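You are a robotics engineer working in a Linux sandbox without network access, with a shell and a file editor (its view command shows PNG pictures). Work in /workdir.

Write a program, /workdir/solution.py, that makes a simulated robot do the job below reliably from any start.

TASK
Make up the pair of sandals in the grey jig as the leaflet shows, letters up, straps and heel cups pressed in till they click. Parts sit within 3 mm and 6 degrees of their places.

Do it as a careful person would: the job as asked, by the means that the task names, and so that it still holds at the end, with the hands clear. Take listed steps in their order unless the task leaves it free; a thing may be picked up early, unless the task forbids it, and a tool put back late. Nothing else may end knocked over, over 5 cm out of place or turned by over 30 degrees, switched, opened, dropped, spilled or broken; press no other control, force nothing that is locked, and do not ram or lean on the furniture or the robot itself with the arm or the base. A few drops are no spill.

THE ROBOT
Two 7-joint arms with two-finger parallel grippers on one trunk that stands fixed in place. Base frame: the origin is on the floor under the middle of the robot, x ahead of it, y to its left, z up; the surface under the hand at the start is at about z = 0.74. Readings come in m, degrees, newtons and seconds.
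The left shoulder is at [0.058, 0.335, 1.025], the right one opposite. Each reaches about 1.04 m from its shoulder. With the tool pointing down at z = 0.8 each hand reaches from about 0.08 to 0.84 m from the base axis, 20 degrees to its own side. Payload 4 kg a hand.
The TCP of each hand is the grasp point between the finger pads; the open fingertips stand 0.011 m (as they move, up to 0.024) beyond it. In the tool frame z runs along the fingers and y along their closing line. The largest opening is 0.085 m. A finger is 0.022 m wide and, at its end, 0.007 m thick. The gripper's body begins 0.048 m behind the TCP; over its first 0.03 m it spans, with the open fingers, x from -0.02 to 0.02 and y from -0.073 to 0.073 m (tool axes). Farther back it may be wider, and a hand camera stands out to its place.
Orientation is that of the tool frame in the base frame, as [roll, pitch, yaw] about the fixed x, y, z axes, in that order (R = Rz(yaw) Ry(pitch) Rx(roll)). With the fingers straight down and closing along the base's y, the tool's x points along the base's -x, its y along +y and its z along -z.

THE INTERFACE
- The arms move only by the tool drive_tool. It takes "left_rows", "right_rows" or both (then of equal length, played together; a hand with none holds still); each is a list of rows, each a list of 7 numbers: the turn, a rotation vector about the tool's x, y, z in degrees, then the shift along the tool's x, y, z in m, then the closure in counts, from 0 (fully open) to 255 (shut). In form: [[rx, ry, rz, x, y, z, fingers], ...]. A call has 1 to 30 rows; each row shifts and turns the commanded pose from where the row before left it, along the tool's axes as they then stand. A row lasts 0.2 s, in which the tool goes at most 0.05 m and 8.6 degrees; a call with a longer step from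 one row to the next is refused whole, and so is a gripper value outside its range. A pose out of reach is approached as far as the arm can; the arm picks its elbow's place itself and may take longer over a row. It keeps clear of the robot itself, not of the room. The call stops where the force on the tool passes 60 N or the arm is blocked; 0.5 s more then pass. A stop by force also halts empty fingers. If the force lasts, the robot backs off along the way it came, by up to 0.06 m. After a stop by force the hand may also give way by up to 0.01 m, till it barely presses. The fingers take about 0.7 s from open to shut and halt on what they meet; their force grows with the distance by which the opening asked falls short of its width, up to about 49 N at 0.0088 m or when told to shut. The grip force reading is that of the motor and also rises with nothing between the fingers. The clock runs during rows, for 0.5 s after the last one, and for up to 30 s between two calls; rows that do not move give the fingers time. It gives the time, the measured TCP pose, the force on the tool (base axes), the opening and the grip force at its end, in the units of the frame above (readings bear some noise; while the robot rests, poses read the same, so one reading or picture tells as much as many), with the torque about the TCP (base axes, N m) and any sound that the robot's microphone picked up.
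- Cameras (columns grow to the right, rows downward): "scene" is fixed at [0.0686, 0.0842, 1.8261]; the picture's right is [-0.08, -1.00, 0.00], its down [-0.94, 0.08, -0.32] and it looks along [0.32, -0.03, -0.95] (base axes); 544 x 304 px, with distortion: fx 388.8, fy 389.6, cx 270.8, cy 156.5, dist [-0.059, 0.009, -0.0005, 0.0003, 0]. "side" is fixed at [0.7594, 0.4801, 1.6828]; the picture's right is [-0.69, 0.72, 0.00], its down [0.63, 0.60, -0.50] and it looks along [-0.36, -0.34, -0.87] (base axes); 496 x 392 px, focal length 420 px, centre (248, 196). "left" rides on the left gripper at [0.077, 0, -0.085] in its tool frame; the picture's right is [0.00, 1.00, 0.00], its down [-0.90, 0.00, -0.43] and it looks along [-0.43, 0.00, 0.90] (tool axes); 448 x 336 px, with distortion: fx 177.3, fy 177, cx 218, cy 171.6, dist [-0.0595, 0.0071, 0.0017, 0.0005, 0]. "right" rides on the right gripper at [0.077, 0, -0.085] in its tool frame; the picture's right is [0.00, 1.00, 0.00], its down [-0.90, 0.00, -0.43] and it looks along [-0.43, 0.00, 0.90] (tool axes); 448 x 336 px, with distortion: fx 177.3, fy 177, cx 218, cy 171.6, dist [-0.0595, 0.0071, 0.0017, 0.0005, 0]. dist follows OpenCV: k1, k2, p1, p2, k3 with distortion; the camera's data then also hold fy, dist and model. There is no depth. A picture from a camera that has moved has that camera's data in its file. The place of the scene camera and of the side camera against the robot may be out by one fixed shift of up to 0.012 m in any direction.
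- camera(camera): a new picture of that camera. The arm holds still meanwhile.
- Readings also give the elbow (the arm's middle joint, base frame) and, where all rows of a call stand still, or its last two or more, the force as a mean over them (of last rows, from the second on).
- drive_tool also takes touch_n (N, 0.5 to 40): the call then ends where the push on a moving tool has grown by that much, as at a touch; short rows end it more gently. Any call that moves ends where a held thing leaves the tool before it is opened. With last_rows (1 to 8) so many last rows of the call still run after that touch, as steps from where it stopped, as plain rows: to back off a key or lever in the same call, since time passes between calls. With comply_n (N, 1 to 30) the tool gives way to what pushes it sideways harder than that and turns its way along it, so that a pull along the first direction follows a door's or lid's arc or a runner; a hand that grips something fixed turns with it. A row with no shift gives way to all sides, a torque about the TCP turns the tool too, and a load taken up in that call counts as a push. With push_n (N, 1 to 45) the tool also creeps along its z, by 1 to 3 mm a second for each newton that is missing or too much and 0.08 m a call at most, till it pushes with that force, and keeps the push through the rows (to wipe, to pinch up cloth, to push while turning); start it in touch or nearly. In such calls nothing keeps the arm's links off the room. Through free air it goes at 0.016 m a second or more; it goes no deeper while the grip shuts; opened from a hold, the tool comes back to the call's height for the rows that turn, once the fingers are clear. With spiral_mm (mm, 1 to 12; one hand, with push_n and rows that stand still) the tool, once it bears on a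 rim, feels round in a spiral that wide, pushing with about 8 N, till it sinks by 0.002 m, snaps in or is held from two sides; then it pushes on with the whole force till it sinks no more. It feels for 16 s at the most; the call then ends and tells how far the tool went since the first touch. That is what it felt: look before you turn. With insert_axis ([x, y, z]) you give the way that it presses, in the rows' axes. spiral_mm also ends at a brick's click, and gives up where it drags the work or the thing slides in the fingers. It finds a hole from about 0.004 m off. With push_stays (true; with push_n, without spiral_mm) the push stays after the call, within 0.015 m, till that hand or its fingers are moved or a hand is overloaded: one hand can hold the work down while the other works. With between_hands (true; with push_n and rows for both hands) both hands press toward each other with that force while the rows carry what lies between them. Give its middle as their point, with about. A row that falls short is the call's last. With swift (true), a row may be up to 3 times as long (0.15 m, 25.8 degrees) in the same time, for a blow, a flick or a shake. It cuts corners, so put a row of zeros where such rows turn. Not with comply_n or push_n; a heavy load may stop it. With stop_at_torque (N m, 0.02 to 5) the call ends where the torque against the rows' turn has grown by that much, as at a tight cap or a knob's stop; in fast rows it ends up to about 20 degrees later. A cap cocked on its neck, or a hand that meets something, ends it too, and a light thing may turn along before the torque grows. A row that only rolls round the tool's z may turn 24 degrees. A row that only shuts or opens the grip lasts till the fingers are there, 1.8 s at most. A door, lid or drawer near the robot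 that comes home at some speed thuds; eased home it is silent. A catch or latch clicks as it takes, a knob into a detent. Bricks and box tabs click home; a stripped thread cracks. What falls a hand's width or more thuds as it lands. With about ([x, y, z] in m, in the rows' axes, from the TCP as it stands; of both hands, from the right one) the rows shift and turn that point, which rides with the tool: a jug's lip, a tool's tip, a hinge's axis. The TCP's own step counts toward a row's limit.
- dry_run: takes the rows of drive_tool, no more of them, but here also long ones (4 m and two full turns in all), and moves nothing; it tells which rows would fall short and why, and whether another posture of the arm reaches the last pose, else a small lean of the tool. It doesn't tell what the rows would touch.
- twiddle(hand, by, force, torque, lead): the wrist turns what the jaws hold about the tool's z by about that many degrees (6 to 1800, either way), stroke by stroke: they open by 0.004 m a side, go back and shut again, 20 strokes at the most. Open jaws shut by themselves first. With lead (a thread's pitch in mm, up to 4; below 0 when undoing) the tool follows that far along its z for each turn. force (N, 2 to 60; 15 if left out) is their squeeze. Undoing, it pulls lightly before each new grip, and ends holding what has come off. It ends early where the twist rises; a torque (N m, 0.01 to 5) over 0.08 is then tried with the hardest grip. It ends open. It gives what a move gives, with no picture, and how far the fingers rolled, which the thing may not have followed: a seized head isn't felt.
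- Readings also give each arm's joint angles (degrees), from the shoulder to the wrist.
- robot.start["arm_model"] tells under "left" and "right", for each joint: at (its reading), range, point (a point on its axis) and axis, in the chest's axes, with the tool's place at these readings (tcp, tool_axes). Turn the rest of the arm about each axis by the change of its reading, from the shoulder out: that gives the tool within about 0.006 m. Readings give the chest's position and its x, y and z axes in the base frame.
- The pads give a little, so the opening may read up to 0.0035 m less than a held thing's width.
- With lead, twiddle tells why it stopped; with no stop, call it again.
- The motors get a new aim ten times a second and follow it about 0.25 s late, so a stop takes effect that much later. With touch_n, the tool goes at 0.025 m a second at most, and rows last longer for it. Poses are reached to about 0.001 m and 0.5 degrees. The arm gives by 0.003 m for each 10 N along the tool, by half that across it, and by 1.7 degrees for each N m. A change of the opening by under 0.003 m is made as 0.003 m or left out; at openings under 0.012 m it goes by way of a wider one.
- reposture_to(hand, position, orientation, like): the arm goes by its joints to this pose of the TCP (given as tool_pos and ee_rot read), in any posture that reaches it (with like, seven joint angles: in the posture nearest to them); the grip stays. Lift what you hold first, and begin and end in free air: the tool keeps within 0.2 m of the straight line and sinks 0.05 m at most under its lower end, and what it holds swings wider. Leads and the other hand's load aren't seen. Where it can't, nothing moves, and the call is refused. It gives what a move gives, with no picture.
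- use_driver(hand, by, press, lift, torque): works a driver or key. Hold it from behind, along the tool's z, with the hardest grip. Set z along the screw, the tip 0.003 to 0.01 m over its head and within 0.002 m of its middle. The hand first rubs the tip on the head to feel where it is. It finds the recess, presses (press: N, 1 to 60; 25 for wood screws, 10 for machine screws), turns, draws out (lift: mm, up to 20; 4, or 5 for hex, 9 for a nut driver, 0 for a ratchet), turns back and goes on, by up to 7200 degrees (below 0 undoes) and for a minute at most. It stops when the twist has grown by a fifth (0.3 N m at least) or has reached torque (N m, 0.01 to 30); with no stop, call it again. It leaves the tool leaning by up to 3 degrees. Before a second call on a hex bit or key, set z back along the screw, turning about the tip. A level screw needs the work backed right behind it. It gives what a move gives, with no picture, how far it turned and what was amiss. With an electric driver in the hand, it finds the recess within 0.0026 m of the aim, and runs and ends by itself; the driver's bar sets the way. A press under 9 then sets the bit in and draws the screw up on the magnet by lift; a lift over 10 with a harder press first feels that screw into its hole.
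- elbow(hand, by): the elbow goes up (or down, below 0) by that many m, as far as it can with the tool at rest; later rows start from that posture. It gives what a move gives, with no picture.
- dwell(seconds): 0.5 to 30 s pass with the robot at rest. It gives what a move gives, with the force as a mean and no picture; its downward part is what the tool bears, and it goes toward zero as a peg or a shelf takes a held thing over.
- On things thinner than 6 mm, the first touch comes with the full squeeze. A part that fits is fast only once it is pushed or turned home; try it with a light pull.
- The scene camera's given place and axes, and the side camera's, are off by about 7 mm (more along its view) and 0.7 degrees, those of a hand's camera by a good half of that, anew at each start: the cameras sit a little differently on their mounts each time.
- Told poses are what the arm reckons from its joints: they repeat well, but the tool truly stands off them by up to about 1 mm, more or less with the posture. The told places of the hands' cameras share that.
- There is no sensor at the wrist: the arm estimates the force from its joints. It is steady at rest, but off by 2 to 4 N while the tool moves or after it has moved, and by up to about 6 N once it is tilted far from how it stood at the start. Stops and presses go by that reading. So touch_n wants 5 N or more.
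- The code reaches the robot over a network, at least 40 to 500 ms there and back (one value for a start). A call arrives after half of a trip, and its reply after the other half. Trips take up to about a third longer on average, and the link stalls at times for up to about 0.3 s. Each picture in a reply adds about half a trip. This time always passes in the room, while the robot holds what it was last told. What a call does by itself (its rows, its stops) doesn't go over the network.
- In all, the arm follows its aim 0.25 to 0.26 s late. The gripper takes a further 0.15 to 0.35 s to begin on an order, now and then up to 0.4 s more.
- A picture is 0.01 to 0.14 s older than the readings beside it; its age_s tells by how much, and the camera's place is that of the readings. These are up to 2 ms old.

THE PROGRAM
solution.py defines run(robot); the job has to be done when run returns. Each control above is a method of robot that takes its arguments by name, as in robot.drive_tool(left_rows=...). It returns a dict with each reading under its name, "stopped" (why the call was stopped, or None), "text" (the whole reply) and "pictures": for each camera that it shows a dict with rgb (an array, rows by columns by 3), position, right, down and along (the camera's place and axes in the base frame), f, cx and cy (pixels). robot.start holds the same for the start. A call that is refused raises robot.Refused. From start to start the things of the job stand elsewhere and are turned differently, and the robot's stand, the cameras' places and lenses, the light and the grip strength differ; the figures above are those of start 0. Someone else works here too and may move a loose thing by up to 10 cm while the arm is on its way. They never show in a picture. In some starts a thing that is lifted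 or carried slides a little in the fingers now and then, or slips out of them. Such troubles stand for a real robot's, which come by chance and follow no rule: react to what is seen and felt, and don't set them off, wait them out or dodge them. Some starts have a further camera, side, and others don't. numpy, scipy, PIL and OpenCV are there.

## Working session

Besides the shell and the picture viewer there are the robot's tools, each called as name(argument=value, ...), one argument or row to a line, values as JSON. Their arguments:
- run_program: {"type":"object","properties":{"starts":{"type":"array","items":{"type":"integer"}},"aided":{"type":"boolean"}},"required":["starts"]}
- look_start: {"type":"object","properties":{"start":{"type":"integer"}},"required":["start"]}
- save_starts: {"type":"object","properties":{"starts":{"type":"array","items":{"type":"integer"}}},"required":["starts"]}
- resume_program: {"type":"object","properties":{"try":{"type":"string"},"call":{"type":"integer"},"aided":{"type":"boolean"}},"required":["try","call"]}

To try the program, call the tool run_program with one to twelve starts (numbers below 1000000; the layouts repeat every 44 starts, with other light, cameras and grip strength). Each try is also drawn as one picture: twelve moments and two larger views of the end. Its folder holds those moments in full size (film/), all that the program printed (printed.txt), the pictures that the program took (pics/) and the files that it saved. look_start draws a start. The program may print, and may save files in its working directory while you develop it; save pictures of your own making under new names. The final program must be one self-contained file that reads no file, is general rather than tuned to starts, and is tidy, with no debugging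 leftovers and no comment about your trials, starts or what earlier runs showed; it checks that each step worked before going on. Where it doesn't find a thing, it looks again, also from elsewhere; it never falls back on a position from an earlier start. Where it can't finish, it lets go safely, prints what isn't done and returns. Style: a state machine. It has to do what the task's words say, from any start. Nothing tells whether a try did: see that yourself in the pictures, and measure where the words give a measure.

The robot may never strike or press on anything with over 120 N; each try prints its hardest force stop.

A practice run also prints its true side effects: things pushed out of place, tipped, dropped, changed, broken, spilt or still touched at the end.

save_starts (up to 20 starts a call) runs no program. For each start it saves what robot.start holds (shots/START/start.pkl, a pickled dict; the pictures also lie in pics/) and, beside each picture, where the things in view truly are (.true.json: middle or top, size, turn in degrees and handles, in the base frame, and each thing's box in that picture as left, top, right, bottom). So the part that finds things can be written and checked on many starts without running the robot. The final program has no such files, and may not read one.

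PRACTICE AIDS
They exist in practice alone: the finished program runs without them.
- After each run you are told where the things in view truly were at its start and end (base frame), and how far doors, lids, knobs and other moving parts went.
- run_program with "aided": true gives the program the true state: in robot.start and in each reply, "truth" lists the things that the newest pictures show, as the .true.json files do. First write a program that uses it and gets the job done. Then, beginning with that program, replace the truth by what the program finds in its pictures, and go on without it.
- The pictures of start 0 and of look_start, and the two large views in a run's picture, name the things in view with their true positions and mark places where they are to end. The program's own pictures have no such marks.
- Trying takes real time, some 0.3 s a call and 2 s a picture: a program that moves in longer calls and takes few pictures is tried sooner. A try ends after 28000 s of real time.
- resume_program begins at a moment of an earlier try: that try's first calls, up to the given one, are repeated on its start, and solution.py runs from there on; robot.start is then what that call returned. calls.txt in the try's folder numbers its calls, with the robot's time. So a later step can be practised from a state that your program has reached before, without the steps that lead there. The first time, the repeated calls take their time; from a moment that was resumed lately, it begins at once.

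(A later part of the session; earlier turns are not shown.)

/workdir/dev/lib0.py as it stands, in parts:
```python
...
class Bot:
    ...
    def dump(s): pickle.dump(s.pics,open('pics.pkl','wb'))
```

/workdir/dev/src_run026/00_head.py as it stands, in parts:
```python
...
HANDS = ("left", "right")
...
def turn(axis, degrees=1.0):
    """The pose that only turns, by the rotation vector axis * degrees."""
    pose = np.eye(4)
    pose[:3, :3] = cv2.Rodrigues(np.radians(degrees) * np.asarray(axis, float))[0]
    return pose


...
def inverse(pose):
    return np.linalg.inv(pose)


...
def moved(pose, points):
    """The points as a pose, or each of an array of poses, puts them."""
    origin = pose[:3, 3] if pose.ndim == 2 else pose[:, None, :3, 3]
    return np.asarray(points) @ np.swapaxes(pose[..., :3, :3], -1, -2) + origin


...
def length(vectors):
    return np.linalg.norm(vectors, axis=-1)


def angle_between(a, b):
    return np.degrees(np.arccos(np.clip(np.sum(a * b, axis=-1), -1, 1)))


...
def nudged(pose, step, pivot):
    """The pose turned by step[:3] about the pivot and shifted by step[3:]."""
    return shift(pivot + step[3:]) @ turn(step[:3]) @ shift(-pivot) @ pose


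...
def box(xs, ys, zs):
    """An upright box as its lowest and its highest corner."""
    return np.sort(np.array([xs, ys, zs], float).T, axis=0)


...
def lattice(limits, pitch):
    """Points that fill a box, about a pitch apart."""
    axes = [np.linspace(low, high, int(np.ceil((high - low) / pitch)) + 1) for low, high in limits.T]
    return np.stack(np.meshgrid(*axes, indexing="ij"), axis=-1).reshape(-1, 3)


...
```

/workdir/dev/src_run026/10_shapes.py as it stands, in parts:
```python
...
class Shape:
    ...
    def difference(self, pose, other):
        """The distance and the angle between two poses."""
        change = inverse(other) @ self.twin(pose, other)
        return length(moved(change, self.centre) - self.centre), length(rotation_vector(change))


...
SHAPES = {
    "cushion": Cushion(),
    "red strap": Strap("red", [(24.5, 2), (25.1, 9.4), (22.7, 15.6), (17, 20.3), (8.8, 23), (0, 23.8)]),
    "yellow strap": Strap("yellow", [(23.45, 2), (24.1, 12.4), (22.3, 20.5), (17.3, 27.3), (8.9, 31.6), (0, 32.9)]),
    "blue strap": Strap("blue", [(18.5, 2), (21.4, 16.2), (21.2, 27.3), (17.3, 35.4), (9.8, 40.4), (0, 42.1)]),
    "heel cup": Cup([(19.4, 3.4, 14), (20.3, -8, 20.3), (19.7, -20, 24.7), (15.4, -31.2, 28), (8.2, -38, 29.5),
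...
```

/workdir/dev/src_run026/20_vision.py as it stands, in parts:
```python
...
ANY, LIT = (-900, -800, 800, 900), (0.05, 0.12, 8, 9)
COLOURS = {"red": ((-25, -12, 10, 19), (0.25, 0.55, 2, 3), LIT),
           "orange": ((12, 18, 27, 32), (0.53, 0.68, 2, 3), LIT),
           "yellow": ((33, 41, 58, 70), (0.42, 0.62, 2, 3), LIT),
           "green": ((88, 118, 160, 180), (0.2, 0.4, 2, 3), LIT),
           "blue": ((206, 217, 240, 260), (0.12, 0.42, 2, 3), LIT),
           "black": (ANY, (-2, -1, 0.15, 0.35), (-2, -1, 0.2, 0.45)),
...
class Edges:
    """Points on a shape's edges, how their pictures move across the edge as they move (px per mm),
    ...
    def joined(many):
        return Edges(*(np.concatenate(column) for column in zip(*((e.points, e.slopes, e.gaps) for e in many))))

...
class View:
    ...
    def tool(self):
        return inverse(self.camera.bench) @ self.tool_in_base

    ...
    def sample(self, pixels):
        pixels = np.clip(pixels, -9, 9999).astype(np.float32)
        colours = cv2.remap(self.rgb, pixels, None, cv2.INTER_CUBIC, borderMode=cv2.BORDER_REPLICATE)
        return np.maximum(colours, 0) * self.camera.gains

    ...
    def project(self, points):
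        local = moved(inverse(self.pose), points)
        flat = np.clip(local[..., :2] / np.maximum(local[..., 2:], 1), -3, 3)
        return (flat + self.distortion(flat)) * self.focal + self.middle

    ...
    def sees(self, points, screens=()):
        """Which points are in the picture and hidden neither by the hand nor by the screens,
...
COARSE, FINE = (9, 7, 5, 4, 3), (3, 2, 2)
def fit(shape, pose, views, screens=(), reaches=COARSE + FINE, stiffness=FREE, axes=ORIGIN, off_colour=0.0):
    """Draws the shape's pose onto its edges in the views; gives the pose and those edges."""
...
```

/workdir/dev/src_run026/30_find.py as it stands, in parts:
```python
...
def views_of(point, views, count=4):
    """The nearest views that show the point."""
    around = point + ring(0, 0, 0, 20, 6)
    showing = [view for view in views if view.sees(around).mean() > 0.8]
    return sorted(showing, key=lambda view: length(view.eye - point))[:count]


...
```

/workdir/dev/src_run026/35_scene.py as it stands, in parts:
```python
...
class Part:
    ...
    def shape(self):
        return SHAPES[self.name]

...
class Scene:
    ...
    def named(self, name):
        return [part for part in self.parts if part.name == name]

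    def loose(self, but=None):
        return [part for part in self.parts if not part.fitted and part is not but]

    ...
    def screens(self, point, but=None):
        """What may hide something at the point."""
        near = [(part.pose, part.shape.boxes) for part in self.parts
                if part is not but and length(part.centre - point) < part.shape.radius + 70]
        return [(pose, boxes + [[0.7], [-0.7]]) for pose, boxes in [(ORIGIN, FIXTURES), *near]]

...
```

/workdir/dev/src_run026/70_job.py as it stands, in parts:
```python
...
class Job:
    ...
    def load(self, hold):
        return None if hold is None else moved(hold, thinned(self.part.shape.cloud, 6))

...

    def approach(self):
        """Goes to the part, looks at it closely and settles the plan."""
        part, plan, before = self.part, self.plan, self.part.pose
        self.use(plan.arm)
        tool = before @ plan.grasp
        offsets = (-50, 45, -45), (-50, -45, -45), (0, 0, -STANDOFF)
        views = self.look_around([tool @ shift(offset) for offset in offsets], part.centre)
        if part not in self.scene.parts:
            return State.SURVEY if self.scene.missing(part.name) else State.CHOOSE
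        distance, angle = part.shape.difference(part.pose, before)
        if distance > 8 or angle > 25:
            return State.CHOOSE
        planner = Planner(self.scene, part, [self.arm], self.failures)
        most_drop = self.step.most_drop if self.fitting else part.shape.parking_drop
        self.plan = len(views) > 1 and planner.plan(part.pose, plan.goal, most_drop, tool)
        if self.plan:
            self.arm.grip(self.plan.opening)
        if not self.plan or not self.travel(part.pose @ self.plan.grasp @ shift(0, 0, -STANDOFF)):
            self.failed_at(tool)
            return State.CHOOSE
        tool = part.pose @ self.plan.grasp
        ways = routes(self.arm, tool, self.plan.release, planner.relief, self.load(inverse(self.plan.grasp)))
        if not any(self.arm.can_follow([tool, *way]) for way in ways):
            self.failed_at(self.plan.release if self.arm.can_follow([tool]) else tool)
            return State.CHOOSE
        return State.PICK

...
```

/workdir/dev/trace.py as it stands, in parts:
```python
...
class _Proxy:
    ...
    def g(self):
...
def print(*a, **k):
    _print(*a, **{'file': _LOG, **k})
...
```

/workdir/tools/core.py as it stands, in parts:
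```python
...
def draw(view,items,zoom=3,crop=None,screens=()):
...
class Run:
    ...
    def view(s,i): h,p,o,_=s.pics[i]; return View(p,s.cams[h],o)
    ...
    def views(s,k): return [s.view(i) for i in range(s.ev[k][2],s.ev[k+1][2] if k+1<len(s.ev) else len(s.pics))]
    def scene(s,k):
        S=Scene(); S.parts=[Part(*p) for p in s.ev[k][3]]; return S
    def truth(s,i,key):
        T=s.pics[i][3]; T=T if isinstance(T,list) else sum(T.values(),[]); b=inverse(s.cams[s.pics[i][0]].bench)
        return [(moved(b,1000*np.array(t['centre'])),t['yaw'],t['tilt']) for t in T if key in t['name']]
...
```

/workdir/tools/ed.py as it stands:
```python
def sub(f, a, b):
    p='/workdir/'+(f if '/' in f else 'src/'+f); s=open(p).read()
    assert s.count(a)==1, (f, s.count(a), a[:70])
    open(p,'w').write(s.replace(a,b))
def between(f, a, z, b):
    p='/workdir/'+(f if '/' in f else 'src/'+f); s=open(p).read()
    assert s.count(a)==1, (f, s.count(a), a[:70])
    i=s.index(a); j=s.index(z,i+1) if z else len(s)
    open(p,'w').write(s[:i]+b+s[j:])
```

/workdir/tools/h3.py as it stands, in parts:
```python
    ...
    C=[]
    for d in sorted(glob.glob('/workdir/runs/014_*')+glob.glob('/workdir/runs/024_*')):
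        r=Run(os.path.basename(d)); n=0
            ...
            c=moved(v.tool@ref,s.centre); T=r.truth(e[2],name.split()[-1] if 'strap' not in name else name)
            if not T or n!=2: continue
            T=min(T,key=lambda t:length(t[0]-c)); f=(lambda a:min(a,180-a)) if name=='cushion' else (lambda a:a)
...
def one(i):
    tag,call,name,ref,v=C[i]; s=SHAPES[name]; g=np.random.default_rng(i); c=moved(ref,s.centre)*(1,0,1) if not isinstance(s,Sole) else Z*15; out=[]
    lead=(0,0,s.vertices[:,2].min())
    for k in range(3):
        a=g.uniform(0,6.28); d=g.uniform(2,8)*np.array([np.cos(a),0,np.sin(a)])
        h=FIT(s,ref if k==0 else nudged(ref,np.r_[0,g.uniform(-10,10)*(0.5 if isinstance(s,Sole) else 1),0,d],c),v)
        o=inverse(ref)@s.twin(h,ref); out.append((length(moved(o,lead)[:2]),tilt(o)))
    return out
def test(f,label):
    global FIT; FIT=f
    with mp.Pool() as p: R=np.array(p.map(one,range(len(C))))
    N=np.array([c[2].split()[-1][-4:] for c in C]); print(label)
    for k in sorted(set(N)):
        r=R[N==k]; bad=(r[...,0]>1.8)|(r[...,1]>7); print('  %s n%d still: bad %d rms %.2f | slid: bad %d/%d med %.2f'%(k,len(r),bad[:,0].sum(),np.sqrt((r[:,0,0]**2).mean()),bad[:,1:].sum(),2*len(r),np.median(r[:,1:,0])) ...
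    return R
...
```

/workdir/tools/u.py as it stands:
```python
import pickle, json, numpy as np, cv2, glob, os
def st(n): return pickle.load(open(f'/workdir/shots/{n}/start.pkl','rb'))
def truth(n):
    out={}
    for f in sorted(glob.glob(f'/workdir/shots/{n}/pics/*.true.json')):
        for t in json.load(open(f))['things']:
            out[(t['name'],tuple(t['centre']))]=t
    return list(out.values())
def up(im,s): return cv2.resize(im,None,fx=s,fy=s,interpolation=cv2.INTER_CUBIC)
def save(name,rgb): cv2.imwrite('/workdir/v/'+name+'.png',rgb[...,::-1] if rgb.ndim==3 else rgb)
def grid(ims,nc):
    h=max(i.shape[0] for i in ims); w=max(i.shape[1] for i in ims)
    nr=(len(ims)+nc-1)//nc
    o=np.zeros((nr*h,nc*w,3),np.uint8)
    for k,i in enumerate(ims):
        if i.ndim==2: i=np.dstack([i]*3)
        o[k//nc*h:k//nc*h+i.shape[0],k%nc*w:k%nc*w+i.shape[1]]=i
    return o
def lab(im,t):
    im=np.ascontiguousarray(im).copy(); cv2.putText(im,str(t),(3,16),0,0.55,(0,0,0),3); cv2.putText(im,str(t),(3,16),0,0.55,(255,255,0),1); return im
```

View /workdir/v/a.png

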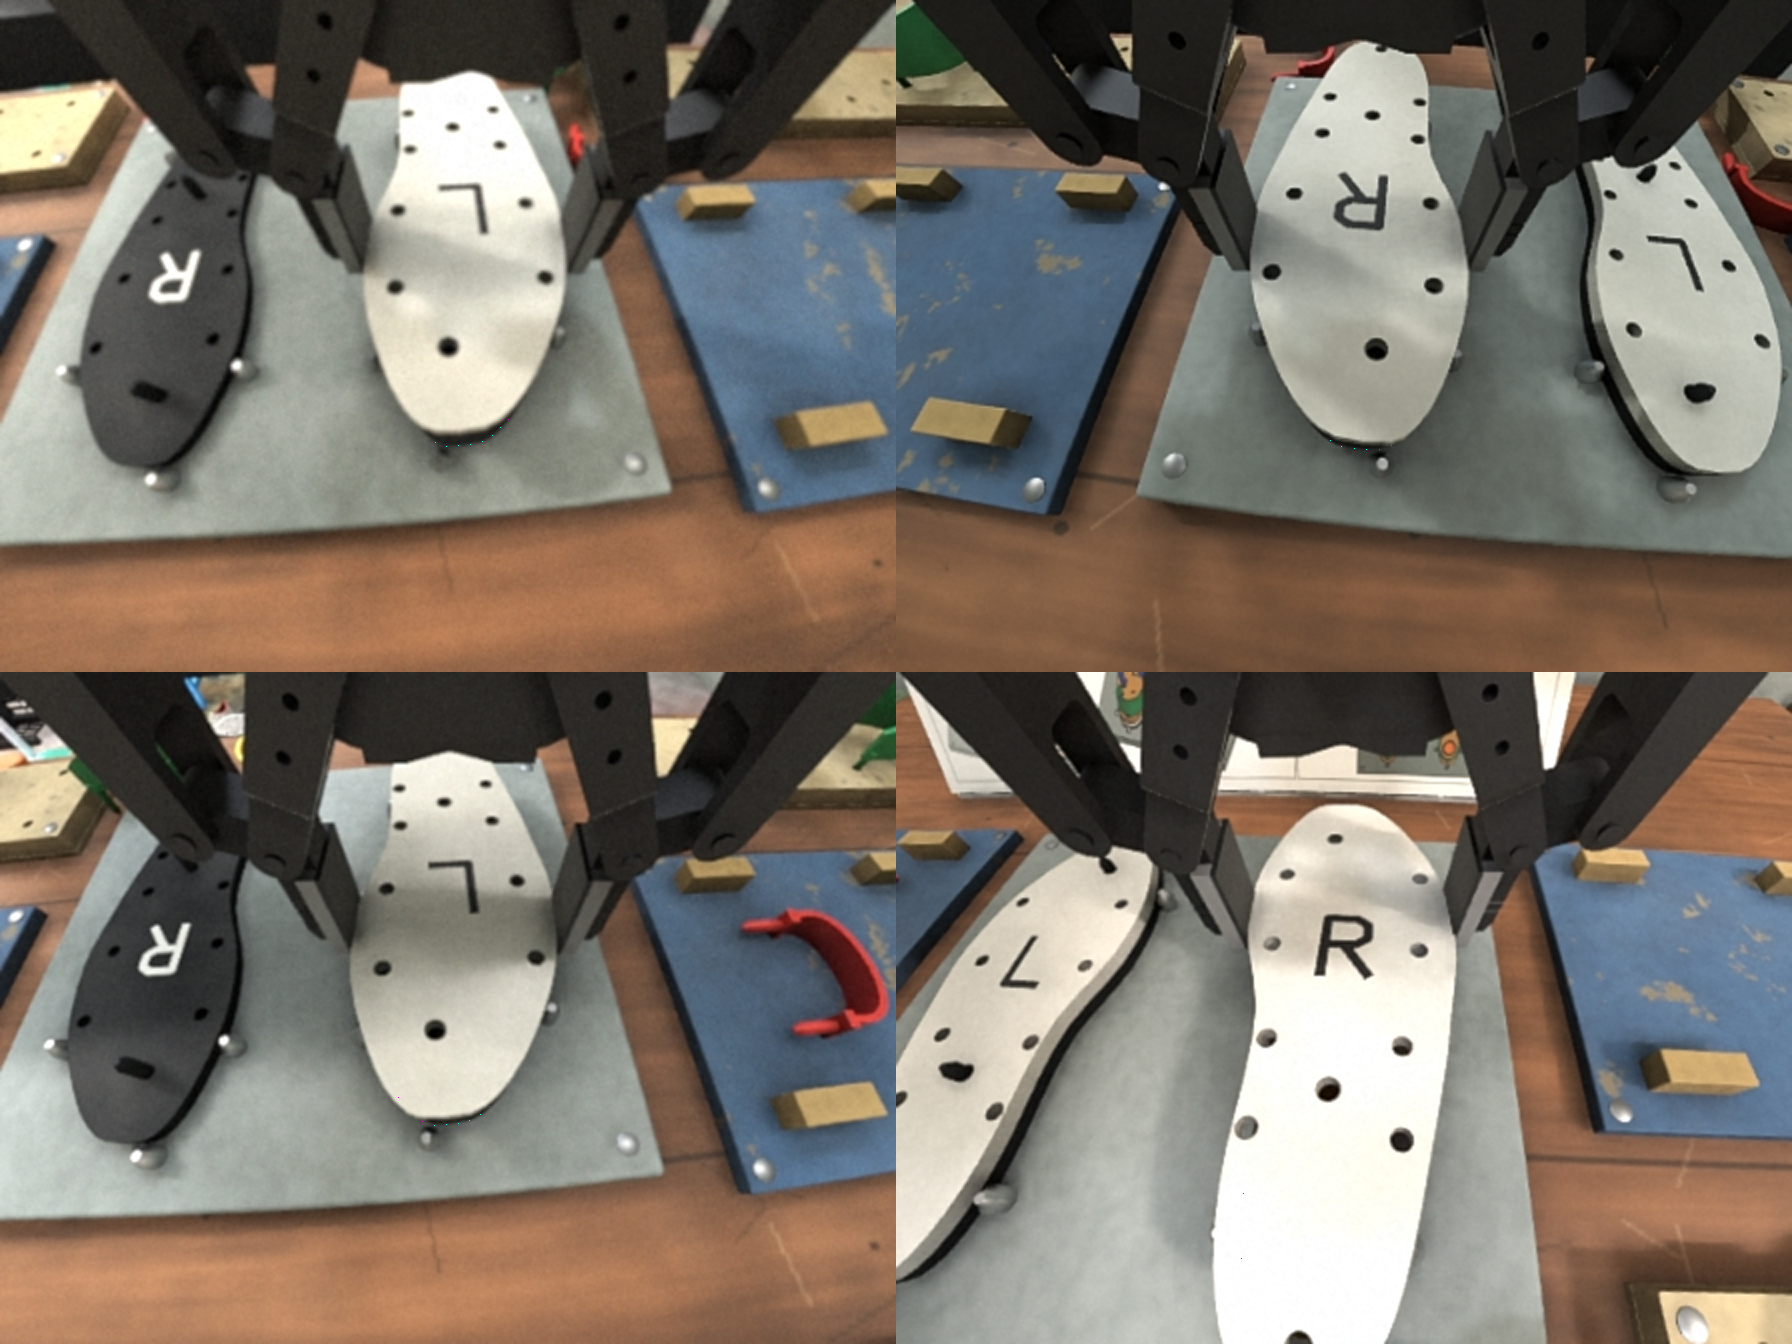

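```bash
cd /workdir; cat > tools/h5.py <<'EOF'
from core import *
# true movement in the hand between checks, beside the fitted one
for pre in sys.argv[1:]:
  for d in sorted(glob.glob('/workdir/runs/%s_*'%pre)):
    r=Run(os.path.basename(d)); last=None
    for e in r.ev:
        if e[0]=='pick': last=None; pk=e
        if e[0]!='hold': continue
        name,before,_=e[3][0]; s=SHAPES[name]; v=r.view(e[2]); c=moved(v.tool@e[4],s.centre); key=name.split()[-1] if 'strap' not in name else name
        T=r.truth(e[2],key)
        if not T: continue
        T=min(T,key=lambda t:length(t[0]-c)); t=moved(inverse(v.tool),T[0]); f=moved(e[4],s.centre)-moved(before,s.centre)
        first=last is None
        if first: last=moved(before,s.centre)
        if length(t-last)>(3.5 if first else 2.2) or length(f)>2.5: print(os.path.basename(d),e[1],name,'first' if first else 'later','w%.0f'%v.opening,'true',(t-last).round(1),'fit',f.round(1),'down',-v.tool[2,:3].round(1),'tilt %.0f/%.0f'%(T[2],angle_between((v.tool@e[4])[:3,2],Z)))
        last=t
EOF
cd tools; python3 h5.py 014 024 026
```

```text
014_start1 466 red strap later w5 true [-0.2  2.4 -0.5] fit [0.1 0.1 0.1] down [-0. -0.  1.] tilt 90/90
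014_start12 165 red strap later w56 true [-0.1 -1.5  2.6] fit [-0.3 -0.1  2.4] down [-0.4  0.   0.9] tilt 95/93
014_start4 684 red strap later w56 true [2.8 1.2 0.5] fit [ 0.1  0.  -0. ] down [-0.8  0.   0.6] tilt 1/0
014_start4 824 yellow strap later w54 true [-1.9  1.6  1.7] fit [ 0. -0.  0.] down [ 0.7 -0.   0.7] tilt 1/0
014_start43 493 cushion later w22 true [ 0.  -0.7  0.6] fit [-2.   0.   4.6] down [-0. -0.  1.] tilt 2/14
024_start12 68 left outsole later w41 true [1.5 2.  1.5] fit [1.1 0.4 1.8] down [ 0. -0.  1.] tilt 2/1
024_start14 358 cushion first w22 true [-0.9 -0.5 -0.7] fit [-1.4 -0.3  3.3] down [ 0.2 -0.   1. ] tilt 0/10
024_start14 361 cushion later w22 true [-1.   0.7  0. ] fit [ 1.5  0.4 -3.5] down [ 0.4 -0.   0.9] tilt 11/14
024_start15 490 red strap later w56 true [-1.3  2.5  3.2] fit [ 0.  -0.   0.1] down [-0.8  0.   0.6] tilt 3/0
024_start17 711 yellow strap later w53 true [-1.4 -1.4  1.1] fit [0.1 0.1 0.2] down [0.6 0.  0.8] tilt 1/0
024_start17 808 blue strap later w46 true [ 0.8 -2.   6.2] fit [2.9 0.2 4.6] down [0. 0. 1.] tilt 0/2
024_start22 603 yellow strap later w54 true [ 1.  -1.2 -1.6] fit [ 0.2 -0.   0.1] down [-0.8 -0.   0.6] tilt 1/0
024_start24 743 blue strap later w46 true [-2.3 -0.2  0.5] fit [-0.   0.1 -0. ] down [0. 0. 1.] tilt 2/0
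024_start27 691 red strap later w56 true [-3.5 -2.1  3.6] fit [-1.3 -0.1  1.4] down [-0.8 -0.   0.6] tilt 4/3
024_start28 155 right outsole later w41 true [-1.2 -1.2  2.2] fit [-0.7 -0.6  1.5] down [ 0. -0.  1.] tilt 1/2
024_start28 407 cushion later w22 true [-0.4  0.1  0.4] fit [0.5 0.2 4.9] down [ 0. -0.  1.] tilt 3/14
024_start28 409 cushion later w22 true [0.6 0.4 0.6] fit [-0.5 -0.3 -5.4] down [ 0.2 -0.   1. ] tilt 15/14
024_start39 583 yellow strap later w53 true [1.8 2.4 3. ] fit [ 4.8  0.2 -1.9] down [ 0.8 -0.   0.6] tilt 3/14
024_start43 500 cushion later w22 true [ 0.9 -0.4  0.5] fit [-1.2  0.2  4.2] down [0.2 0.  1. ] tilt 2/13
024_start43 710 yellow strap later w54 true [-1.1  1.5  1.6] fit [ 0.1 -0.1  0.1] down [ 0.8 -0.   0.6] tilt 1/0
026_start15 469 red strap later w56 true [1.2 2.  0.6] fit [0.1 0.  0. ] down [-0.8  0.   0.6] tilt 1/0
026_start15 565 yellow strap first w51 true [-3.5 -1.7  1.3] fit [-3.  -0.1  2.8] down [ 0.6 -0.   0.8] tilt 90/92
026_start15 568 yellow strap later w51 true [2.  2.6 1.1] fit [ 0.1  0.1 -0.1] down [-0.8 -0.   0.5] tilt 2/0
026_start15 718 blue strap later w46 true [2.8 0.5 5.3] fit [1.7 0.2 5.8] down [0.1 0.  1. ] tilt 5/6
026_start15 767 heel cup first w43 true [-0.5 -1.1 -0.7] fit [-2.4  0.1  2.7] down [-0. -0.  1.] tilt 0/0
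026_start15 770 heel cup later w44 true [ 1.3  2.2 -0.1] fit [ 1.3 -0.  -2. ] down [-0. -0.  1.] tilt 0/1
026_start15 819 heel cup first w43 true [-2.  -0.2  1.1] fit [-3.2  0.2  2.3] down [0. 0. 1.] tilt 0/1
026_start15 822 heel cup later w44 true [ 0.8  0.2 -0.7] fit [ 1.8 -0.1 -2.8] down [-0.  0.  1.] tilt 1/3
026_start16 943 heel cup later w44 true [ 1.3  0.8 -0.3] fit [ 1.4 -0.  -2.2] down [-0.  0.  1.] tilt 0/0
026_start17 478 cushion later w22 true [ 0.4  0.2 -0.2] fit [ 3.6 -0.  -5.7] down [ 0.5 -0.   0.9] tilt 3/6
026_start17 1130 heel cup first w43 true [-1.2  0.8 -0.2] fit [-2.1 -0.   2.4] down [0.1 0.  1. ] tilt 0/1
026_start17 1133 heel cup later w44 true [-3.5 -1.2  1.5] fit [-1.5 -0.  -1.4] down [0.1 0.  1. ] tilt 0/1
026_start17 1181 heel cup first w43 true [-1.2 -0.5  1.1] fit [-1.8 -0.1  2.7] down [-0. -0.  1.] tilt 0/1
026_start17 1184 heel cup later w44 true [0.2 0.9 0.4] fit [ 2.1  0.  -3.7] down [0. 0. 1.] tilt 1/0
026_start25 582 yellow strap first w6 true [ 2.5 -2.3 -1.6] fit [ 0.1 -0.2  0. ] down [-0.6  0.   0.8] tilt 92/90
026_start25 585 yellow strap later w6 true [-2.2 -0.1  0.4] fit [ 2.9 -0.5 -2.7] down [ 0.8 -0.4  0.5] tilt 2/1
026_start25 930 heel cup first w43 true [-0.8 -0.2  0.3] fit [-1.9 -0.1  2.2] down [0.2 0.  1. ] tilt 0/1
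026_start27 748 red strap later w56 true [1.7 0.5 1.7] fit [-0.1 -0.  -0.1] down [ 0.5 -0.   0.9] tilt 0/0
026_start27 798 red strap later w56 true [-1.4 -2.4  2.1] fit [-2.8  0.3  1.9] down [-0.8  0.   0.6] tilt 2/4
026_start27 945 blue strap later w46 true [ 0.2 -2.3  0. ] fit [ 0.   0.1 -0. ] down [0. 0. 1.] tilt 1/0
026_start28 959 heel cup first w43 true [-1.9 -1.  -0.5] fit [-2.2 -0.   2.4] down [0. 0. 1.] tilt 1/1
026_start28 962 heel cup later w44 true [0.3 0.7 0. ] fit [ 1.9 -0.  -2.6] down [-0.  0.  1.] tilt 1/2
026_start3 500 red strap later w56 true [-0.1 -2.2 -1. ] fit [0. 0. 0.] down [ 0.6 -0.   0.8] tilt 1/0
026_start36 466 red strap first w7 true [ 1.8  0.6 -0.4] fit [ 3.6  0.5 -0.9] down [-0. -0.  1.] tilt 90/88
026_start36 506 red strap later w56 true [-1.5 -1.6 -1. ] fit [-0.1 -0.1 -0.1] down [ 0.6 -0.   0.8] tilt 0/0
026_start36 704 blue strap later w46 true [-1.5  1.3  1.2] fit [-0.  0. -0.] down [ 0.3 -0.   0.9] tilt 0/0
026_start36 799 heel cup first w42 true [ 0.8  0.1 -0.1] fit [-2.3 -0.   2.9] down [ 0.3 -0.   1. ] tilt 0/1
026_start36 802 heel cup later w44 true [-2.1  1.3 -0.1] fit [ 1.3 -0.1 -1.9] down [ 0.3 -0.   1. ] tilt 1/1
026_start36 854 heel cup later w44 true [ 0.2 -0.4 -0.8] fit [ 2.2 -0.2 -3.5] down [ 0.2 -0.   1. ] tilt 0/1
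026_start6 796 heel cup first w43 true [-0.3  1.  -0.1] fit [-1.7 -0.   2. ] down [-0.  0.  1.] tilt 1/1
```

```bash
cd /workdir/tools; python3 - <<'EOF'
from ed import *
sub('tools/h3.py',"glob.glob('/workdir/runs/014_*')+","glob.glob('/workdir/runs/026_*')+")
sub('tools/h3.py',"if not T or n!=2: continue","if not T or n>2 or (n==1 and name!='heel cup') or 'midsole' in name or 'footbed' in name: continue")
sub('tools/h3.py',"a=g.uniform(0,6.28); d=g.uniform(2,8)*","a=np.arctan2(-v.tool[2,2],-v.tool[2,0])+g.uniform(-.45,.45); d=g.uniform(2,8)*")
EOF
rm ../dev/holds.pkl; cat > _h4.py <<'EOF'
from h3 import *
def mk(sight=300,lat=4,margin=0.1,thr=0.85,oc=0.6):
    def f(shape, hold, view):
        squash = inverse(hold) @ np.diag([1, view.opening / (view.opening + shape.give), 1, 1]) @ hold
        def fitted(guess, reaches, stiffness, axes):
            pose, edges = fit(shape, view.tool @ guess @ squash, [view], (), reaches, stiffness, view.tool@axes, oc)
            return inverse(view.tool) @ pose @ inverse(squash), edges.support(0.8)
        best, support = fitted(hold, FINE, np.array([8,8,8,25,10,sight]), turn(Y,-38))
        to_beat, pivot = support + margin, 15 * Z if isinstance(shape, Sole) else moved(hold, shape.centre)
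        down=turn(Y,np.degrees(np.arctan2(-view.tool[2,0],-view.tool[2,2])))
        for pitch, x, z in [(0, 0, 0), (0,0,6), *itertools.product((-8, 8), (-4, 4), (0, 8))]:
            if to_beat < thr:
                other, support = fitted(nudged(hold, np.r_[pitch*Y, moved(down,(x,0,z))], pivot), COARSE[1:] + FINE, np.array([20,.3,20,lat,10,.3]), down)
                distance, angle = shape.difference(other, hold)
                if (score := support - distance / 200 - angle / 300) > to_beat:
                    best, to_beat = other, score
        return best
    return f
EOF
time ./P <<'EOF'
from _h4 import *
test(fit_hold,'now')
test(mk(),'a')
test(mk(lat=12),'lat12')
test(mk(lat=8,thr=0.95),'thr')
EOF
```

```text
now
  cup n82 still: bad 14 rms 1.17 | slid: bad 53/164 med 1.05
  hion n35 still: bad 1 rms 1.08 | slid: bad 23/70 med 1.35
  sole n47 still: bad 0 rms 0.24 | slid: bad 2/94 med 0.48
  trap n153 still: bad 2 rms 0.47 | slid: bad 28/306 med 0.62
a
  cup n82 still: bad 11 rms 1.00 | slid: bad 69/164 med 1.50
  hion n35 still: bad 1 rms 0.77 | slid: bad 24/70 med 1.23
  sole n47 still: bad 0 rms 0.17 | slid: bad 2/94 med 0.48
  trap n153 still: bad 1 rms 0.33 | slid: bad 75/306 med 0.98
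lat12
  cup n82 still: bad 8 rms 1.03 | slid: bad 76/164 med 1.64
  hion n35 still: bad 1 rms 0.78 | slid: bad 27/70 med 1.24
  sole n47 still: bad 0 rms 0.15 | slid: bad 10/94 med 0.71
  trap n153 still: bad 0 rms 0.31 | slid: bad 101/306 med 1.22
thr
  cup n82 still: bad 2 rms 0.83 | slid: bad 69/164 med 1.47
  hion n35 still: bad 1 rms 0.78 | slid: bad 27/70 med 1.25
  sole n47 still: bad 0 rms 0.15 | slid: bad 6/94 med 0.63
  trap n153 still: bad 1 rms 0.63 | slid: bad 94/306 med 1.14
real	6m7.093s
user	11m53.584s
sys	0m2.853s
```

```bash
cd /workdir; tools/L 026_start17 476 502 -s; echo; tools/L 026_start17 502 565 -s | grep -v "^ refit [^c]" | cut -c1-150; echo; tools/L 026_start28 410 530 -s | grep -v "^ refit [^c]" | cut -c1-150;  tools/P <<'EOF'
r=Run('026_start17'); k=r.at(604); S=r.scene(k); p=min(S.named('red strap'),key=lambda p:length(p.centre-(-60,157,8)))
save('a',grid([draw(v,[(p.shape,p.pose)],3,300,S.screens(p.centre,p)) for v in r.views(k)],3))
EOF
```

```text
ALIGN [cushion r] cushion [-163. -347.1 33.5] r[2. -19.9 2.6]
 hold sup 0.62 slid [3.6 -0. -5.7] rot [0. 6. -0.] -> [-58.4 -62.7 46.3] r[-0.9 -6.2 -14.7] err [6.7 -1.1 2.8]
 goal off [0.5 0.5 -0.6] r[-0. -0. -0.]
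 hold sup 0.63 slid [-0. 0. 0.] rot [0. -0.1 -0. ] -> [-62.9 -61.8 44.4] r[0.5 0. -15. ] err [7.2 -1.1 1.9]
 goal off [0.5 0.4 -0.8] r[-0. -0. -0.1]
LOWER [cushion r] cushion [-62.9 -61.8 44.4] r[0.5 0. -15. ]
RELEASE [cushion r] cushion [-62.9 -61.8 44.4] r[0.5 0. -15. ]
INSPECT [cushion r] cushion [-61.9 -61.7 40. ] r[0.2 -0.4 -15.3]
 refit cushion True sup 0.83 n3 moved 7.8/29 -> [-66.8 -61.2 33.9] r[10. 26.2 -5.1] err [0.3 0.4 0.5]
CHOOSE [cushion r] 
 cpu 47s
SURVEY [cushion r] cushion [-66.8 -61.2 33.9] r[10. 26.2 -5.1]

 refit cushion True sup 0.78 n2 moved 0.7/7 -> [-66.8 -60.8 34.4] r[8.1 26.7 -12.4] err [0.7 0.1 -0.1]
 parts 16 bench [486.5 109.9 739.5] leaflet [178. -232. 450. 268.]
CHOOSE [cushion r] 
 plan FIT cushion right c1.6 w24+12 d9.9 [-67.1 -59.7 55.8] t3 h153 > [-70.6 -69.6 57.5] t30 h-135
APPROACH [cushion r] cushion [-66.8 -60.8 34.4] r[8.1 26.7 -12.4]
 refit cushion True sup 0.82 n3 moved 1.2/4 -> [-67.5 -60.9 35.3] r[11.2 22.6 -0. ] err [-0.4 0.7 1.9]
 plan FIT cushion right c1.2 w24+12 d7.3 [-62.6 -63. 56.3] t5 h150 > [-66.6 -64.1 57.5] t30 h-150
PICK [cushion r] cushion [-67.5 -60.9 35.3] r[11.2 22.6 -0. ]
 hold sup 0.74 slid [0.1 0. 0.1] rot [0.1 0.1 -0.1] -> [-67.7 -60.2 59.5] r[11.1 22.6 0. ] err [-0.5 0.5 2.1]
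CARRY [cushion r] cushion [-67.7 -60.2 59.5] r[11.1 22.6 0. ]
ALIGN [cushion r] cushion [-67.7 -60.2 59.5] r[11.1 22.6 0. ]
 hold sup 0.65 slid [0.1 0.1 0.1] rot [0.1 0.1 -0. ] -> [-63.7 -62.7 43.4] r[-0.4 0.2 59.7] err [-1.6 -1.1 0.9]
 goal off [-1.5 0.3 -0.3] r[0. -0. -0.2]

INSPECT [cushion l] cushion [-62.6 62.5 38.7] r[0. -180. -0.7]
 refit cushion True sup 0.91 n3 moved 7.9/13 -> [-63.3 61.7 30.9] r[-1.8 11.8 -4.7] err [2.1 0.1 -1.6]
CHOOSE [cushion l] 
PRESS [cushion l] cushion [-63.3 61.7 30.9] r[-1.8 11.8 -4.7]
CHOOSE [cushion r] 
 cpu 70s
SURVEY [cushion r] cushion [-67.9 -186.6 11.3] r[126.8 0.1 -122.1]
 refit cushion True sup 0.85 n3 moved 0.6/11 -> [-68.1 -186.2 10.8] r[-117.9 4. 132.2] err [-0.1 0.3 0.1]
 parts 16 bench [636.4 -89.6 739.5] leaflet [186. -202. 450. 296.]
CHOOSE [cushion r] 
 cpu 69s
SURVEY [cushion r] cushion [-68.1 -186.2 10.8] r[-117.9 4. 132.2]
 refit cushion True sup 0.91 n4 moved 1.1/3 -> [-68. -187.3 10.7] r[9. -82. -13.2] err [0.4 -0.9 -0.8]
 parts 16 bench [636.4 -89.6 739.5] leaflet [186. -202. 450. 296.]
CHOOSE [cushion r] 
 plan PARK cushion right c5.9 w24+12 d-0.0 [-58.3 -182. 29.2] t17 h-1 > [-103.1 -207.9 44.2] t52 h97
 cpu 12s
APPROACH [cushion r] cushion [-68. -187.3 10.7] r[9. -82. -13.2]
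 refit cushion True sup 0.87 n3 moved 1.2/7 -> [-67.4 -186.7 11.5] r[4.8 -84.9 -8. ] err [0.6 -0.2 0.8]
 plan PARK cushion right c1.9 w24+12 d-0.0 [-55.5 -185. 28.3] t17 h-2 > [-103.7 -204. 45.1] t42 h98
PICK [cushion r] cushion [-67.4 -186.7 11.5] r[4.8 -84.9 -8. ]
 hold sup 0.90 slid [-0.2 -0. -0.2] rot [0. 0. 0.] -> [-67.3 -186.5 35.3] r[4.8 -85. -8. ] err [0.7 0.1 -0.3]
CARRY [cushion r] cushion [-67.3 -186.5 35.3] r[4.8 -85. -8. ]
```

View /workdir/v/a.png

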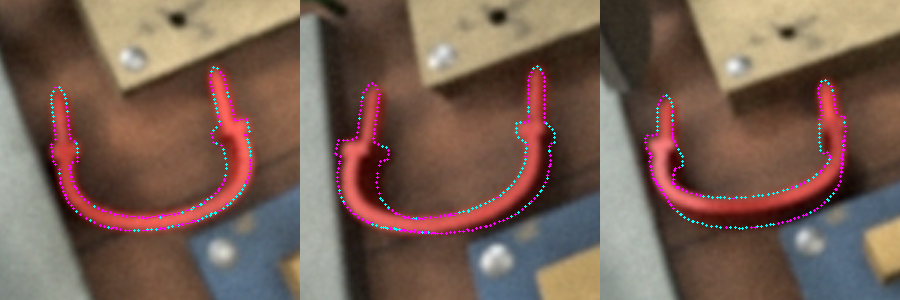

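```bash
cd /workdir; cat runs/02[46]_*/log.txt | grep "refit" | python3 -c "
import sys,re,collections,numpy as np
D=collections.defaultdict(list)
for l in sys.stdin:
    m=re.match(r' *refit (.*) (True|False) sup ([\d.]+) n(\d).*err \[(.*)\]',l)
    if m and np.linalg.norm([float(x) for x in m[5].split()])<4: D[m[1].replace('left ','').replace('right ','')].append(float(m[3]))
for k,v in D.items(): print(k,len(v),sorted(v)[:8],np.median(v))
"; tools/P <<'EOF'
ims=[]
for d in sorted(glob.glob('/workdir/runs/026_*'))+sorted(glob.glob('/workdir/runs/024_*')):
  r=Run(os.path.basename(d)); S=r.scene(1); V=r.views(0)[2:]; line='%2d'%r.n
  for h in HANDS:
    A=[];B=[]
    for p in S.named('red strap'):
        for v in views_of(p.centre,[v for v in V if v.camera is r.cams[h]],2):
            A.append(v.sample(v.project(moved(p.pose,p.shape.line))[None])[0])
    for v in V:
        if v.camera is r.cams[h]:
            q=lattice(box((-68,-36),(-450,450),(0,0)),10); q=q[(abs(q[:,1])>160)]; q=q[v.sees(q,S.screens(q[0]))]
            if len(q): B.append(v.sample(v.project(q)[None])[0])
    for C in (A,B):
        if not C: line+=' '*22; continue
        H,s,val=cv2.cvtColor(np.vstack(C)[None].astype(np.float32),cv2.COLOR_RGB2HSV)[0].T; H=(H+60)%360-60
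        line+=' | h%3.0f..%2.0f s%.2f v%.2f'%(*np.percentile(H,(15,85)),np.median(s),np.median(val))
  print(line)
EOF
```

```text
midsole 161 [0.96, 0.97, 0.97, 0.98, 0.98, 0.98, 0.98, 0.98] 1.0
outsole 98 [0.92, 0.94, 0.96, 0.96, 0.96, 0.96, 0.96, 0.96] 0.98
heel cup 187 [0.0, 0.54, 0.54, 0.56, 0.58, 0.58, 0.59, 0.6] 0.75
blue strap 172 [0.0, 0.1, 0.47, 0.51, 0.55, 0.55, 0.7, 0.71] 0.875
red strap 203 [0.35, 0.41, 0.46, 0.51, 0.54, 0.69, 0.71, 0.71] 0.92
footbed 155 [0.93, 0.93, 0.95, 0.95, 0.95, 0.96, 0.96, 0.96] 0.99
cushion 127 [0.55, 0.55, 0.6, 0.61, 0.65, 0.66, 0.69, 0.7] 0.85
yellow strap 188 [0.64, 0.64, 0.66, 0.66, 0.67, 0.68, 0.68, 0.69] 0.87
15 | h  2.. 6 s0.78 v0.33 | h 23..34 s0.42 v0.36 | h  2.. 5 s0.74 v0.46 | h 23..27 s0.45 v0.43
16 | h  3.. 5 s0.75 v0.41 | h 22..33 s0.41 v0.42 | h  3.. 5 s0.83 v0.41 | h 23..34 s0.42 v0.40
17 | h  3.. 5 s0.66 v0.50 | h 22..33 s0.41 v0.34 | h  3.. 5 s0.82 v0.40 | h 23..25 s0.43 v0.48
25 | h  3.. 5 s0.74 v0.61 | h 22..31 s0.41 v0.34 | h  2.. 5 s0.73 v0.52 | h 22..30 s0.43 v0.40
27 | h  2.. 4 s0.73 v0.43 | h 23..27 s0.39 v0.37 | h  3.. 4 s0.73 v0.61 | h 23..26 s0.42 v0.48
28 | h  3.. 7 s0.76 v0.55 | h 22..29 s0.42 v0.37 | h  4.. 6 s0.78 v0.53 | h 23..26 s0.44 v0.39
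 3 | h  3.. 6 s0.64 v0.46 | h 22..29 s0.41 v0.38 | h  3.. 5 s0.71 v0.47 | h 23..25 s0.43 v0.43
36 | h  4.. 6 s0.75 v0.37 | h 24..34 s0.40 v0.36 | h  3.. 6 s0.71 v0.48 | h 23..26 s0.45 v0.43
 5 | h  3.. 7 s0.72 v0.56 | h 22..27 s0.41 v0.41 | h  2.. 6 s0.69 v0.64 | h 23..25 s0.44 v0.47
 6 | h  3.. 5 s0.76 v0.46 | h 23..27 s0.40 v0.46 | h  4.. 5 s0.80 v0.42 | h 23..26 s0.44 v0.44
 7 | h  3.. 6 s0.73 v0.59 | h 22..27 s0.42 v0.37 | h  2.. 4 s0.74 v0.58 | h 21..25 s0.43 v0.44
 8 | h  2.. 5 s0.74 v0.69 | h 22..33 s0.40 v0.37 | h  3.. 6 s0.77 v0.54 | h 23..26 s0.44 v0.44
12 | h  3.. 5 s0.76 v0.54 | h 20..28 s0.43 v0.36 | h  3.. 4 s0.67 v0.55 | h 22..26 s0.44 v0.44
14 | h  5.. 8 s0.71 v0.43 | h 23..28 s0.41 v0.37 | h  4.. 7 s0.73 v0.47 | h 23..26 s0.44 v0.44
15 | h  3.. 6 s0.80 v0.33 | h 23..34 s0.42 v0.36 | h  2.. 5 s0.73 v0.46 | h 23..27 s0.45 v0.43
17 | h  3.. 5 s0.66 v0.52 | h 22..33 s0.40 v0.34 | h  3.. 5 s0.81 v0.40 | h 23..26 s0.43 v0.48
 2 | h  4.. 5 s0.80 v0.39 | h 23..27 s0.40 v0.39 | h  4.. 6 s0.79 v0.48 | h 23..25 s0.43 v0.44
22 | h  4.. 6 s0.78 v0.44 | h 22..28 s0.41 v0.41 | h  4.. 6 s0.81 v0.46 | h 23..25 s0.43 v0.44
24 | h  4.. 7 s0.68 v0.51 | h 23..34 s0.40 v0.36 | h  2.. 6 s0.68 v0.60 | h 23..26 s0.42 v0.46
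27 | h  2.. 4 s0.73 v0.40 | h 23..27 s0.39 v0.37 | h  3.. 4 s0.72 v0.60 | h 23..26 s0.42 v0.48
28 | h  3.. 7 s0.75 v0.55 | h 22..28 s0.42 v0.37 | h  4.. 6 s0.78 v0.52 | h 23..25 s0.44 v0.39
32 | h  3.. 6 s0.70 v0.56 | h 23..28 s0.40 v0.33 | h  3.. 5 s0.76 v0.58 | h 24..26 s0.43 v0.52
39 | h  2.. 5 s0.76 v0.45 | h 23..31 s0.41 v0.38 | h  3.. 5 s0.74 v0.68 | h 23..29 s0.45 v0.42
43 | h  3.. 5 s0.82 v0.34 | h 22..27 s0.42 v0.38 | h  4.. 6 s0.75 v0.48 | h 23..25 s0.44 v0.41
```

```bash
cd /workdir; grep -E "refit (blue|heel|red).* sup 0\.([0-4]|5[0-5])" runs/02[46]_*/log.txt | sed -E 's/ +/ /g; s/runs.//; s/.log.txt//' | cut -c1-140; cat > tools/c1.py <<'EOF'
from core import *
F='/workdir/dev/cases.pkl'
if not os.path.exists(F):
    C=[]
    for d in sorted(glob.glob('/workdir/runs/026_*'))+sorted(glob.glob('/workdir/runs/024_*')):
        r=Run(os.path.basename(d))
        for k,e in enumerate(r.ev[:-1]):
            if e[0] not in('approach','inspect'): continue
            V=r.views(k)
            if len(V)<2: continue
            S=r.scene(k+1); S.parts+=[p for p in r.scene(k).parts if not any(length(p.centre-q.centre)<15 for q in S.named(p.name))]
            L=[p for p in S.loose() if not isinstance(p.shape,Sole)]
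            if not L: continue
            p=min(L,key=lambda p:length(p.centre-moved(V[-1].tool,Z*50)))
            T=r.truth(e[2]+len(V)-1,p.name.split()[-1] if 'strap' not in p.name else p.name)
            if length(p.centre-moved(V[-1].tool,Z*50))<40 and T and min(length(t[0]-p.centre) for t in T)<4: C.append((os.path.basename(d),e[1],p.name,p.pose,views_of(p.centre,V),S.screens(p.centre,p)))
    pickle.dump(C,open(F,'wb'))
C=pickle.load(open(F,'rb'))
def sups(name): return np.array([Edges.joined([v.edges(SHAPES[n],p,2,sc) for v in V]).support() for _,_,n,p,V,sc in C if n==name and V])
EOF
tools/P <<'EOF'
from c1 import *
def t(name,col,*ks):
    old=COLOURS[col]
    for k in (old,)+ks:
        COLOURS[col]=k; s=np.sort(sups(name)); print(col,k,len(s),s[:5],np.median(s).round(2))
    COLOURS[col]=old
t('red strap','red',((-25,-12,6,15),(.25,.55,2,3),LIT),((-25,-12,5,17),(.25,.55,2,3),LIT),((-25,-12,7,13),(.25,.55,2,3),LIT),((-25,-12,6,15),(.4,.65,2,3),LIT))
t('blue strap','blue',((206,217,240,260),(.25,.55,2,3),LIT),((210,220,240,260),(.2,.5,2,3),LIT))
t('heel cup','green',((88,118,160,180),(.3,.55,2,3),LIT),((100,130,160,180),(.3,.55,2,3),LIT),((88,118,160,180),(.2,.4,2,3),(.02,.06,8,9)))
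ims=[]
for name in('blue strap','heel cup','cushion'):
    c=[x for x in C if x[2]==name and x[4]]
    for i in np.argsort(sups(name))[:2]: print(c[i][:2]); ims+=[draw(v,[(SHAPES[name],c[i][3])],3,270,c[i][5]) for v in c[i][4][:2]]
save('a',grid(ims,4))
EOF
```

```text
024_start12: refit red strap False sup 0.00 n3 moved 0.0/0 -> [ 46.4 214.8 15.3] r[-70. -68.7 -69.1] err [-13.8 -27.5 -1.1]
024_start17: refit heel cup True sup 0.54 n3 moved 0.6/1 -> [-133.1 115.9 17.8] r[ 1. 0.1 -53.7] err [ 1.1 -0. -0.6]
024_start17: refit red strap True sup 0.46 n3 moved 0.6/1 -> [-60. 157. 7.8] r[119.1 -15.4 119.3] err [ 0.8 -0.1 0.3]
024_start17: refit heel cup False sup 0.00 n0 moved 0.0/0 -> [-112. -365.3 21.5] r[ 0.1 0.4 -90.2] err [ 1.2 -0.2 -0.9]
024_start17: refit blue strap False sup 0.00 n0 moved 0.0/0 -> [-111.9 -280.7 22.2] r[ 3.3 3.3 -89.6] err [ 1.2 0.2 -0.6]
024_start17: refit heel cup False sup 0.00 n3 moved 0.0/0 -> [-112.2 -365.2 45.6] r[ 0.6 0.4 -90.3] err [-15.1 124.5 35.2]
024_start27: refit heel cup False sup 0.00 n3 moved 0.0/0 -> [-128.1 -142.2 18.3] r[ 0.1 -0.2 -93.7] err [ 19.5 -86.2 -17.2]
024_start27: refit blue strap True sup 0.51 n2 moved 2.0/5 -> [-112.7 -281.2 21.5] r[ 6.6 -6.3 90. ] err [-0.5 -0.3 -0.3]
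024_start27: refit blue strap False sup 0.12 n2 moved 0.0/0 -> [-112.2 -283.2 23.2] r[ 6.3 -5.8 91.5] err [ 0. -9.2 1.4]
024_start27: refit blue strap True sup 0.47 n2 moved 4.8/16 -> [-112.7 -280.5 22.4] r[ 5.8 5.9 -90.3] err [-0.6 0.5 0.7]
024_start27: refit blue strap True sup 0.55 n2 moved 0.7/1 -> [-112.3 -280.6 21.8] r[ 6. 6.2 -89. ] err [-0.2 0.4 0. ]
024_start27: refit blue strap False sup 0.10 n2 moved 0.0/0 -> [-110.9 -281.9 23.6] r[ 5.8 6.9 -89.3] err [ 1.4 -0.9 1.8]
026_start16: refit blue strap True sup 0.55 n2 moved 0.3/1 -> [-112.2 278.6 21.8] r[ 2. 2.5 -89.7] err [ 1.1 0. -0.6]
026_start17: refit red strap True sup 0.54 n2 moved 1.1/3 -> [-59.8 156.9 8.9] r[ 10.4 90.3 -13.7] err [ 1.3 -0.2 1.3]
026_start17: refit red strap False sup 0.35 n3 moved 0.0/0 -> [-59.8 156.9 8.9] r[ 10.4 90.3 -13.7] err [ 1.3 -0.2 1.3]
026_start17: refit red strap False sup 0.41 n3 moved 0.0/0 -> [-59.8 157.2 7.6] r[ 12.1 90.2 -12. ] err [1.3 0.1 0. ]
026_start17: refit heel cup True sup 0.54 n3 moved 1.2/1 -> [-134. 115.7 17.7] r[ 0.7 0.2 -53.7] err [ 0.6 -0.1 -0.7]
026_start17: refit red strap True sup 0.51 n3 moved 1.1/0 -> [-60.5 156.9 7.6] r[ 11.9 89.1 -11.8] err [ 0.6 -0.1 0. ]
026_start27: refit red strap False sup 0.16 n3 moved 0.0/0 -> [ 44.5 207.6 15. ] r[-70.1 -70. -69.2] err [2.4 5.4 0.1]
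red ((-25, -12, 10, 19), (0.25, 0.55, 2, 3), (0.05, 0.12, 8, 9)) 133 [0.35 0.41 0.46 0.51 0.71] 0.93
red ((-25, -12, 6, 15), (0.25, 0.55, 2, 3), (0.05, 0.12, 8, 9)) 133 [0.62 0.7  0.71 0.77 0.79] 0.92
red ((-25, -12, 5, 17), (0.25, 0.55, 2, 3), (0.05, 0.12, 8, 9)) 133 [0.63 0.71 0.75 0.77 0.8 ] 0.93
red ((-25, -12, 7, 13), (0.25, 0.55, 2, 3), (0.05, 0.12, 8, 9)) 133 [0.62 0.63 0.71 0.76 0.77] 0.91
red ((-25, -12, 6, 15), (0.4, 0.65, 2, 3), (0.05, 0.12, 8, 9)) 133 [0.65 0.66 0.72 0.75 0.79] 0.91
blue ((206, 217, 240, 260), (0.12, 0.42, 2, 3), (0.05, 0.12, 8, 9)) 84 [0.78 0.79 0.79 0.79 0.8 ] 0.89
blue ((206, 217, 240, 260), (0.25, 0.55, 2, 3), (0.05, 0.12, 8, 9)) 84 [0.58 0.61 0.62 0.64 0.64] 0.76
blue ((210, 220, 240, 260), (0.2, 0.5, 2, 3), (0.05, 0.12, 8, 9)) 84 [0.67 0.7  0.7  0.7  0.7 ] 0.82
green ((88, 118, 160, 180), (0.2, 0.4, 2, 3), (0.05, 0.12, 8, 9)) 85 [0.63 0.63 0.67 0.67 0.67] 0.74
green ((88, 118, 160, 180), (0.3, 0.55, 2, 3), (0.05, 0.12, 8, 9)) 85 [0.38 0.42 0.43 0.43 0.45] 0.56
green ((100, 130, 160, 180), (0.3, 0.55, 2, 3), (0.05, 0.12, 8, 9)) 85 [0.35 0.37 0.38 0.4  0.43] 0.53
green ((88, 118, 160, 180), (0.2, 0.4, 2, 3), (0.02, 0.06, 8, 9)) 85 [0.63 0.63 0.67 0.67 0.67] 0.74
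('024_start43', 834)
('024_start32', 744)
('026_start28', 969)
('026_start36', 828)
('026_start36', 394)
('026_start5', 371)
```

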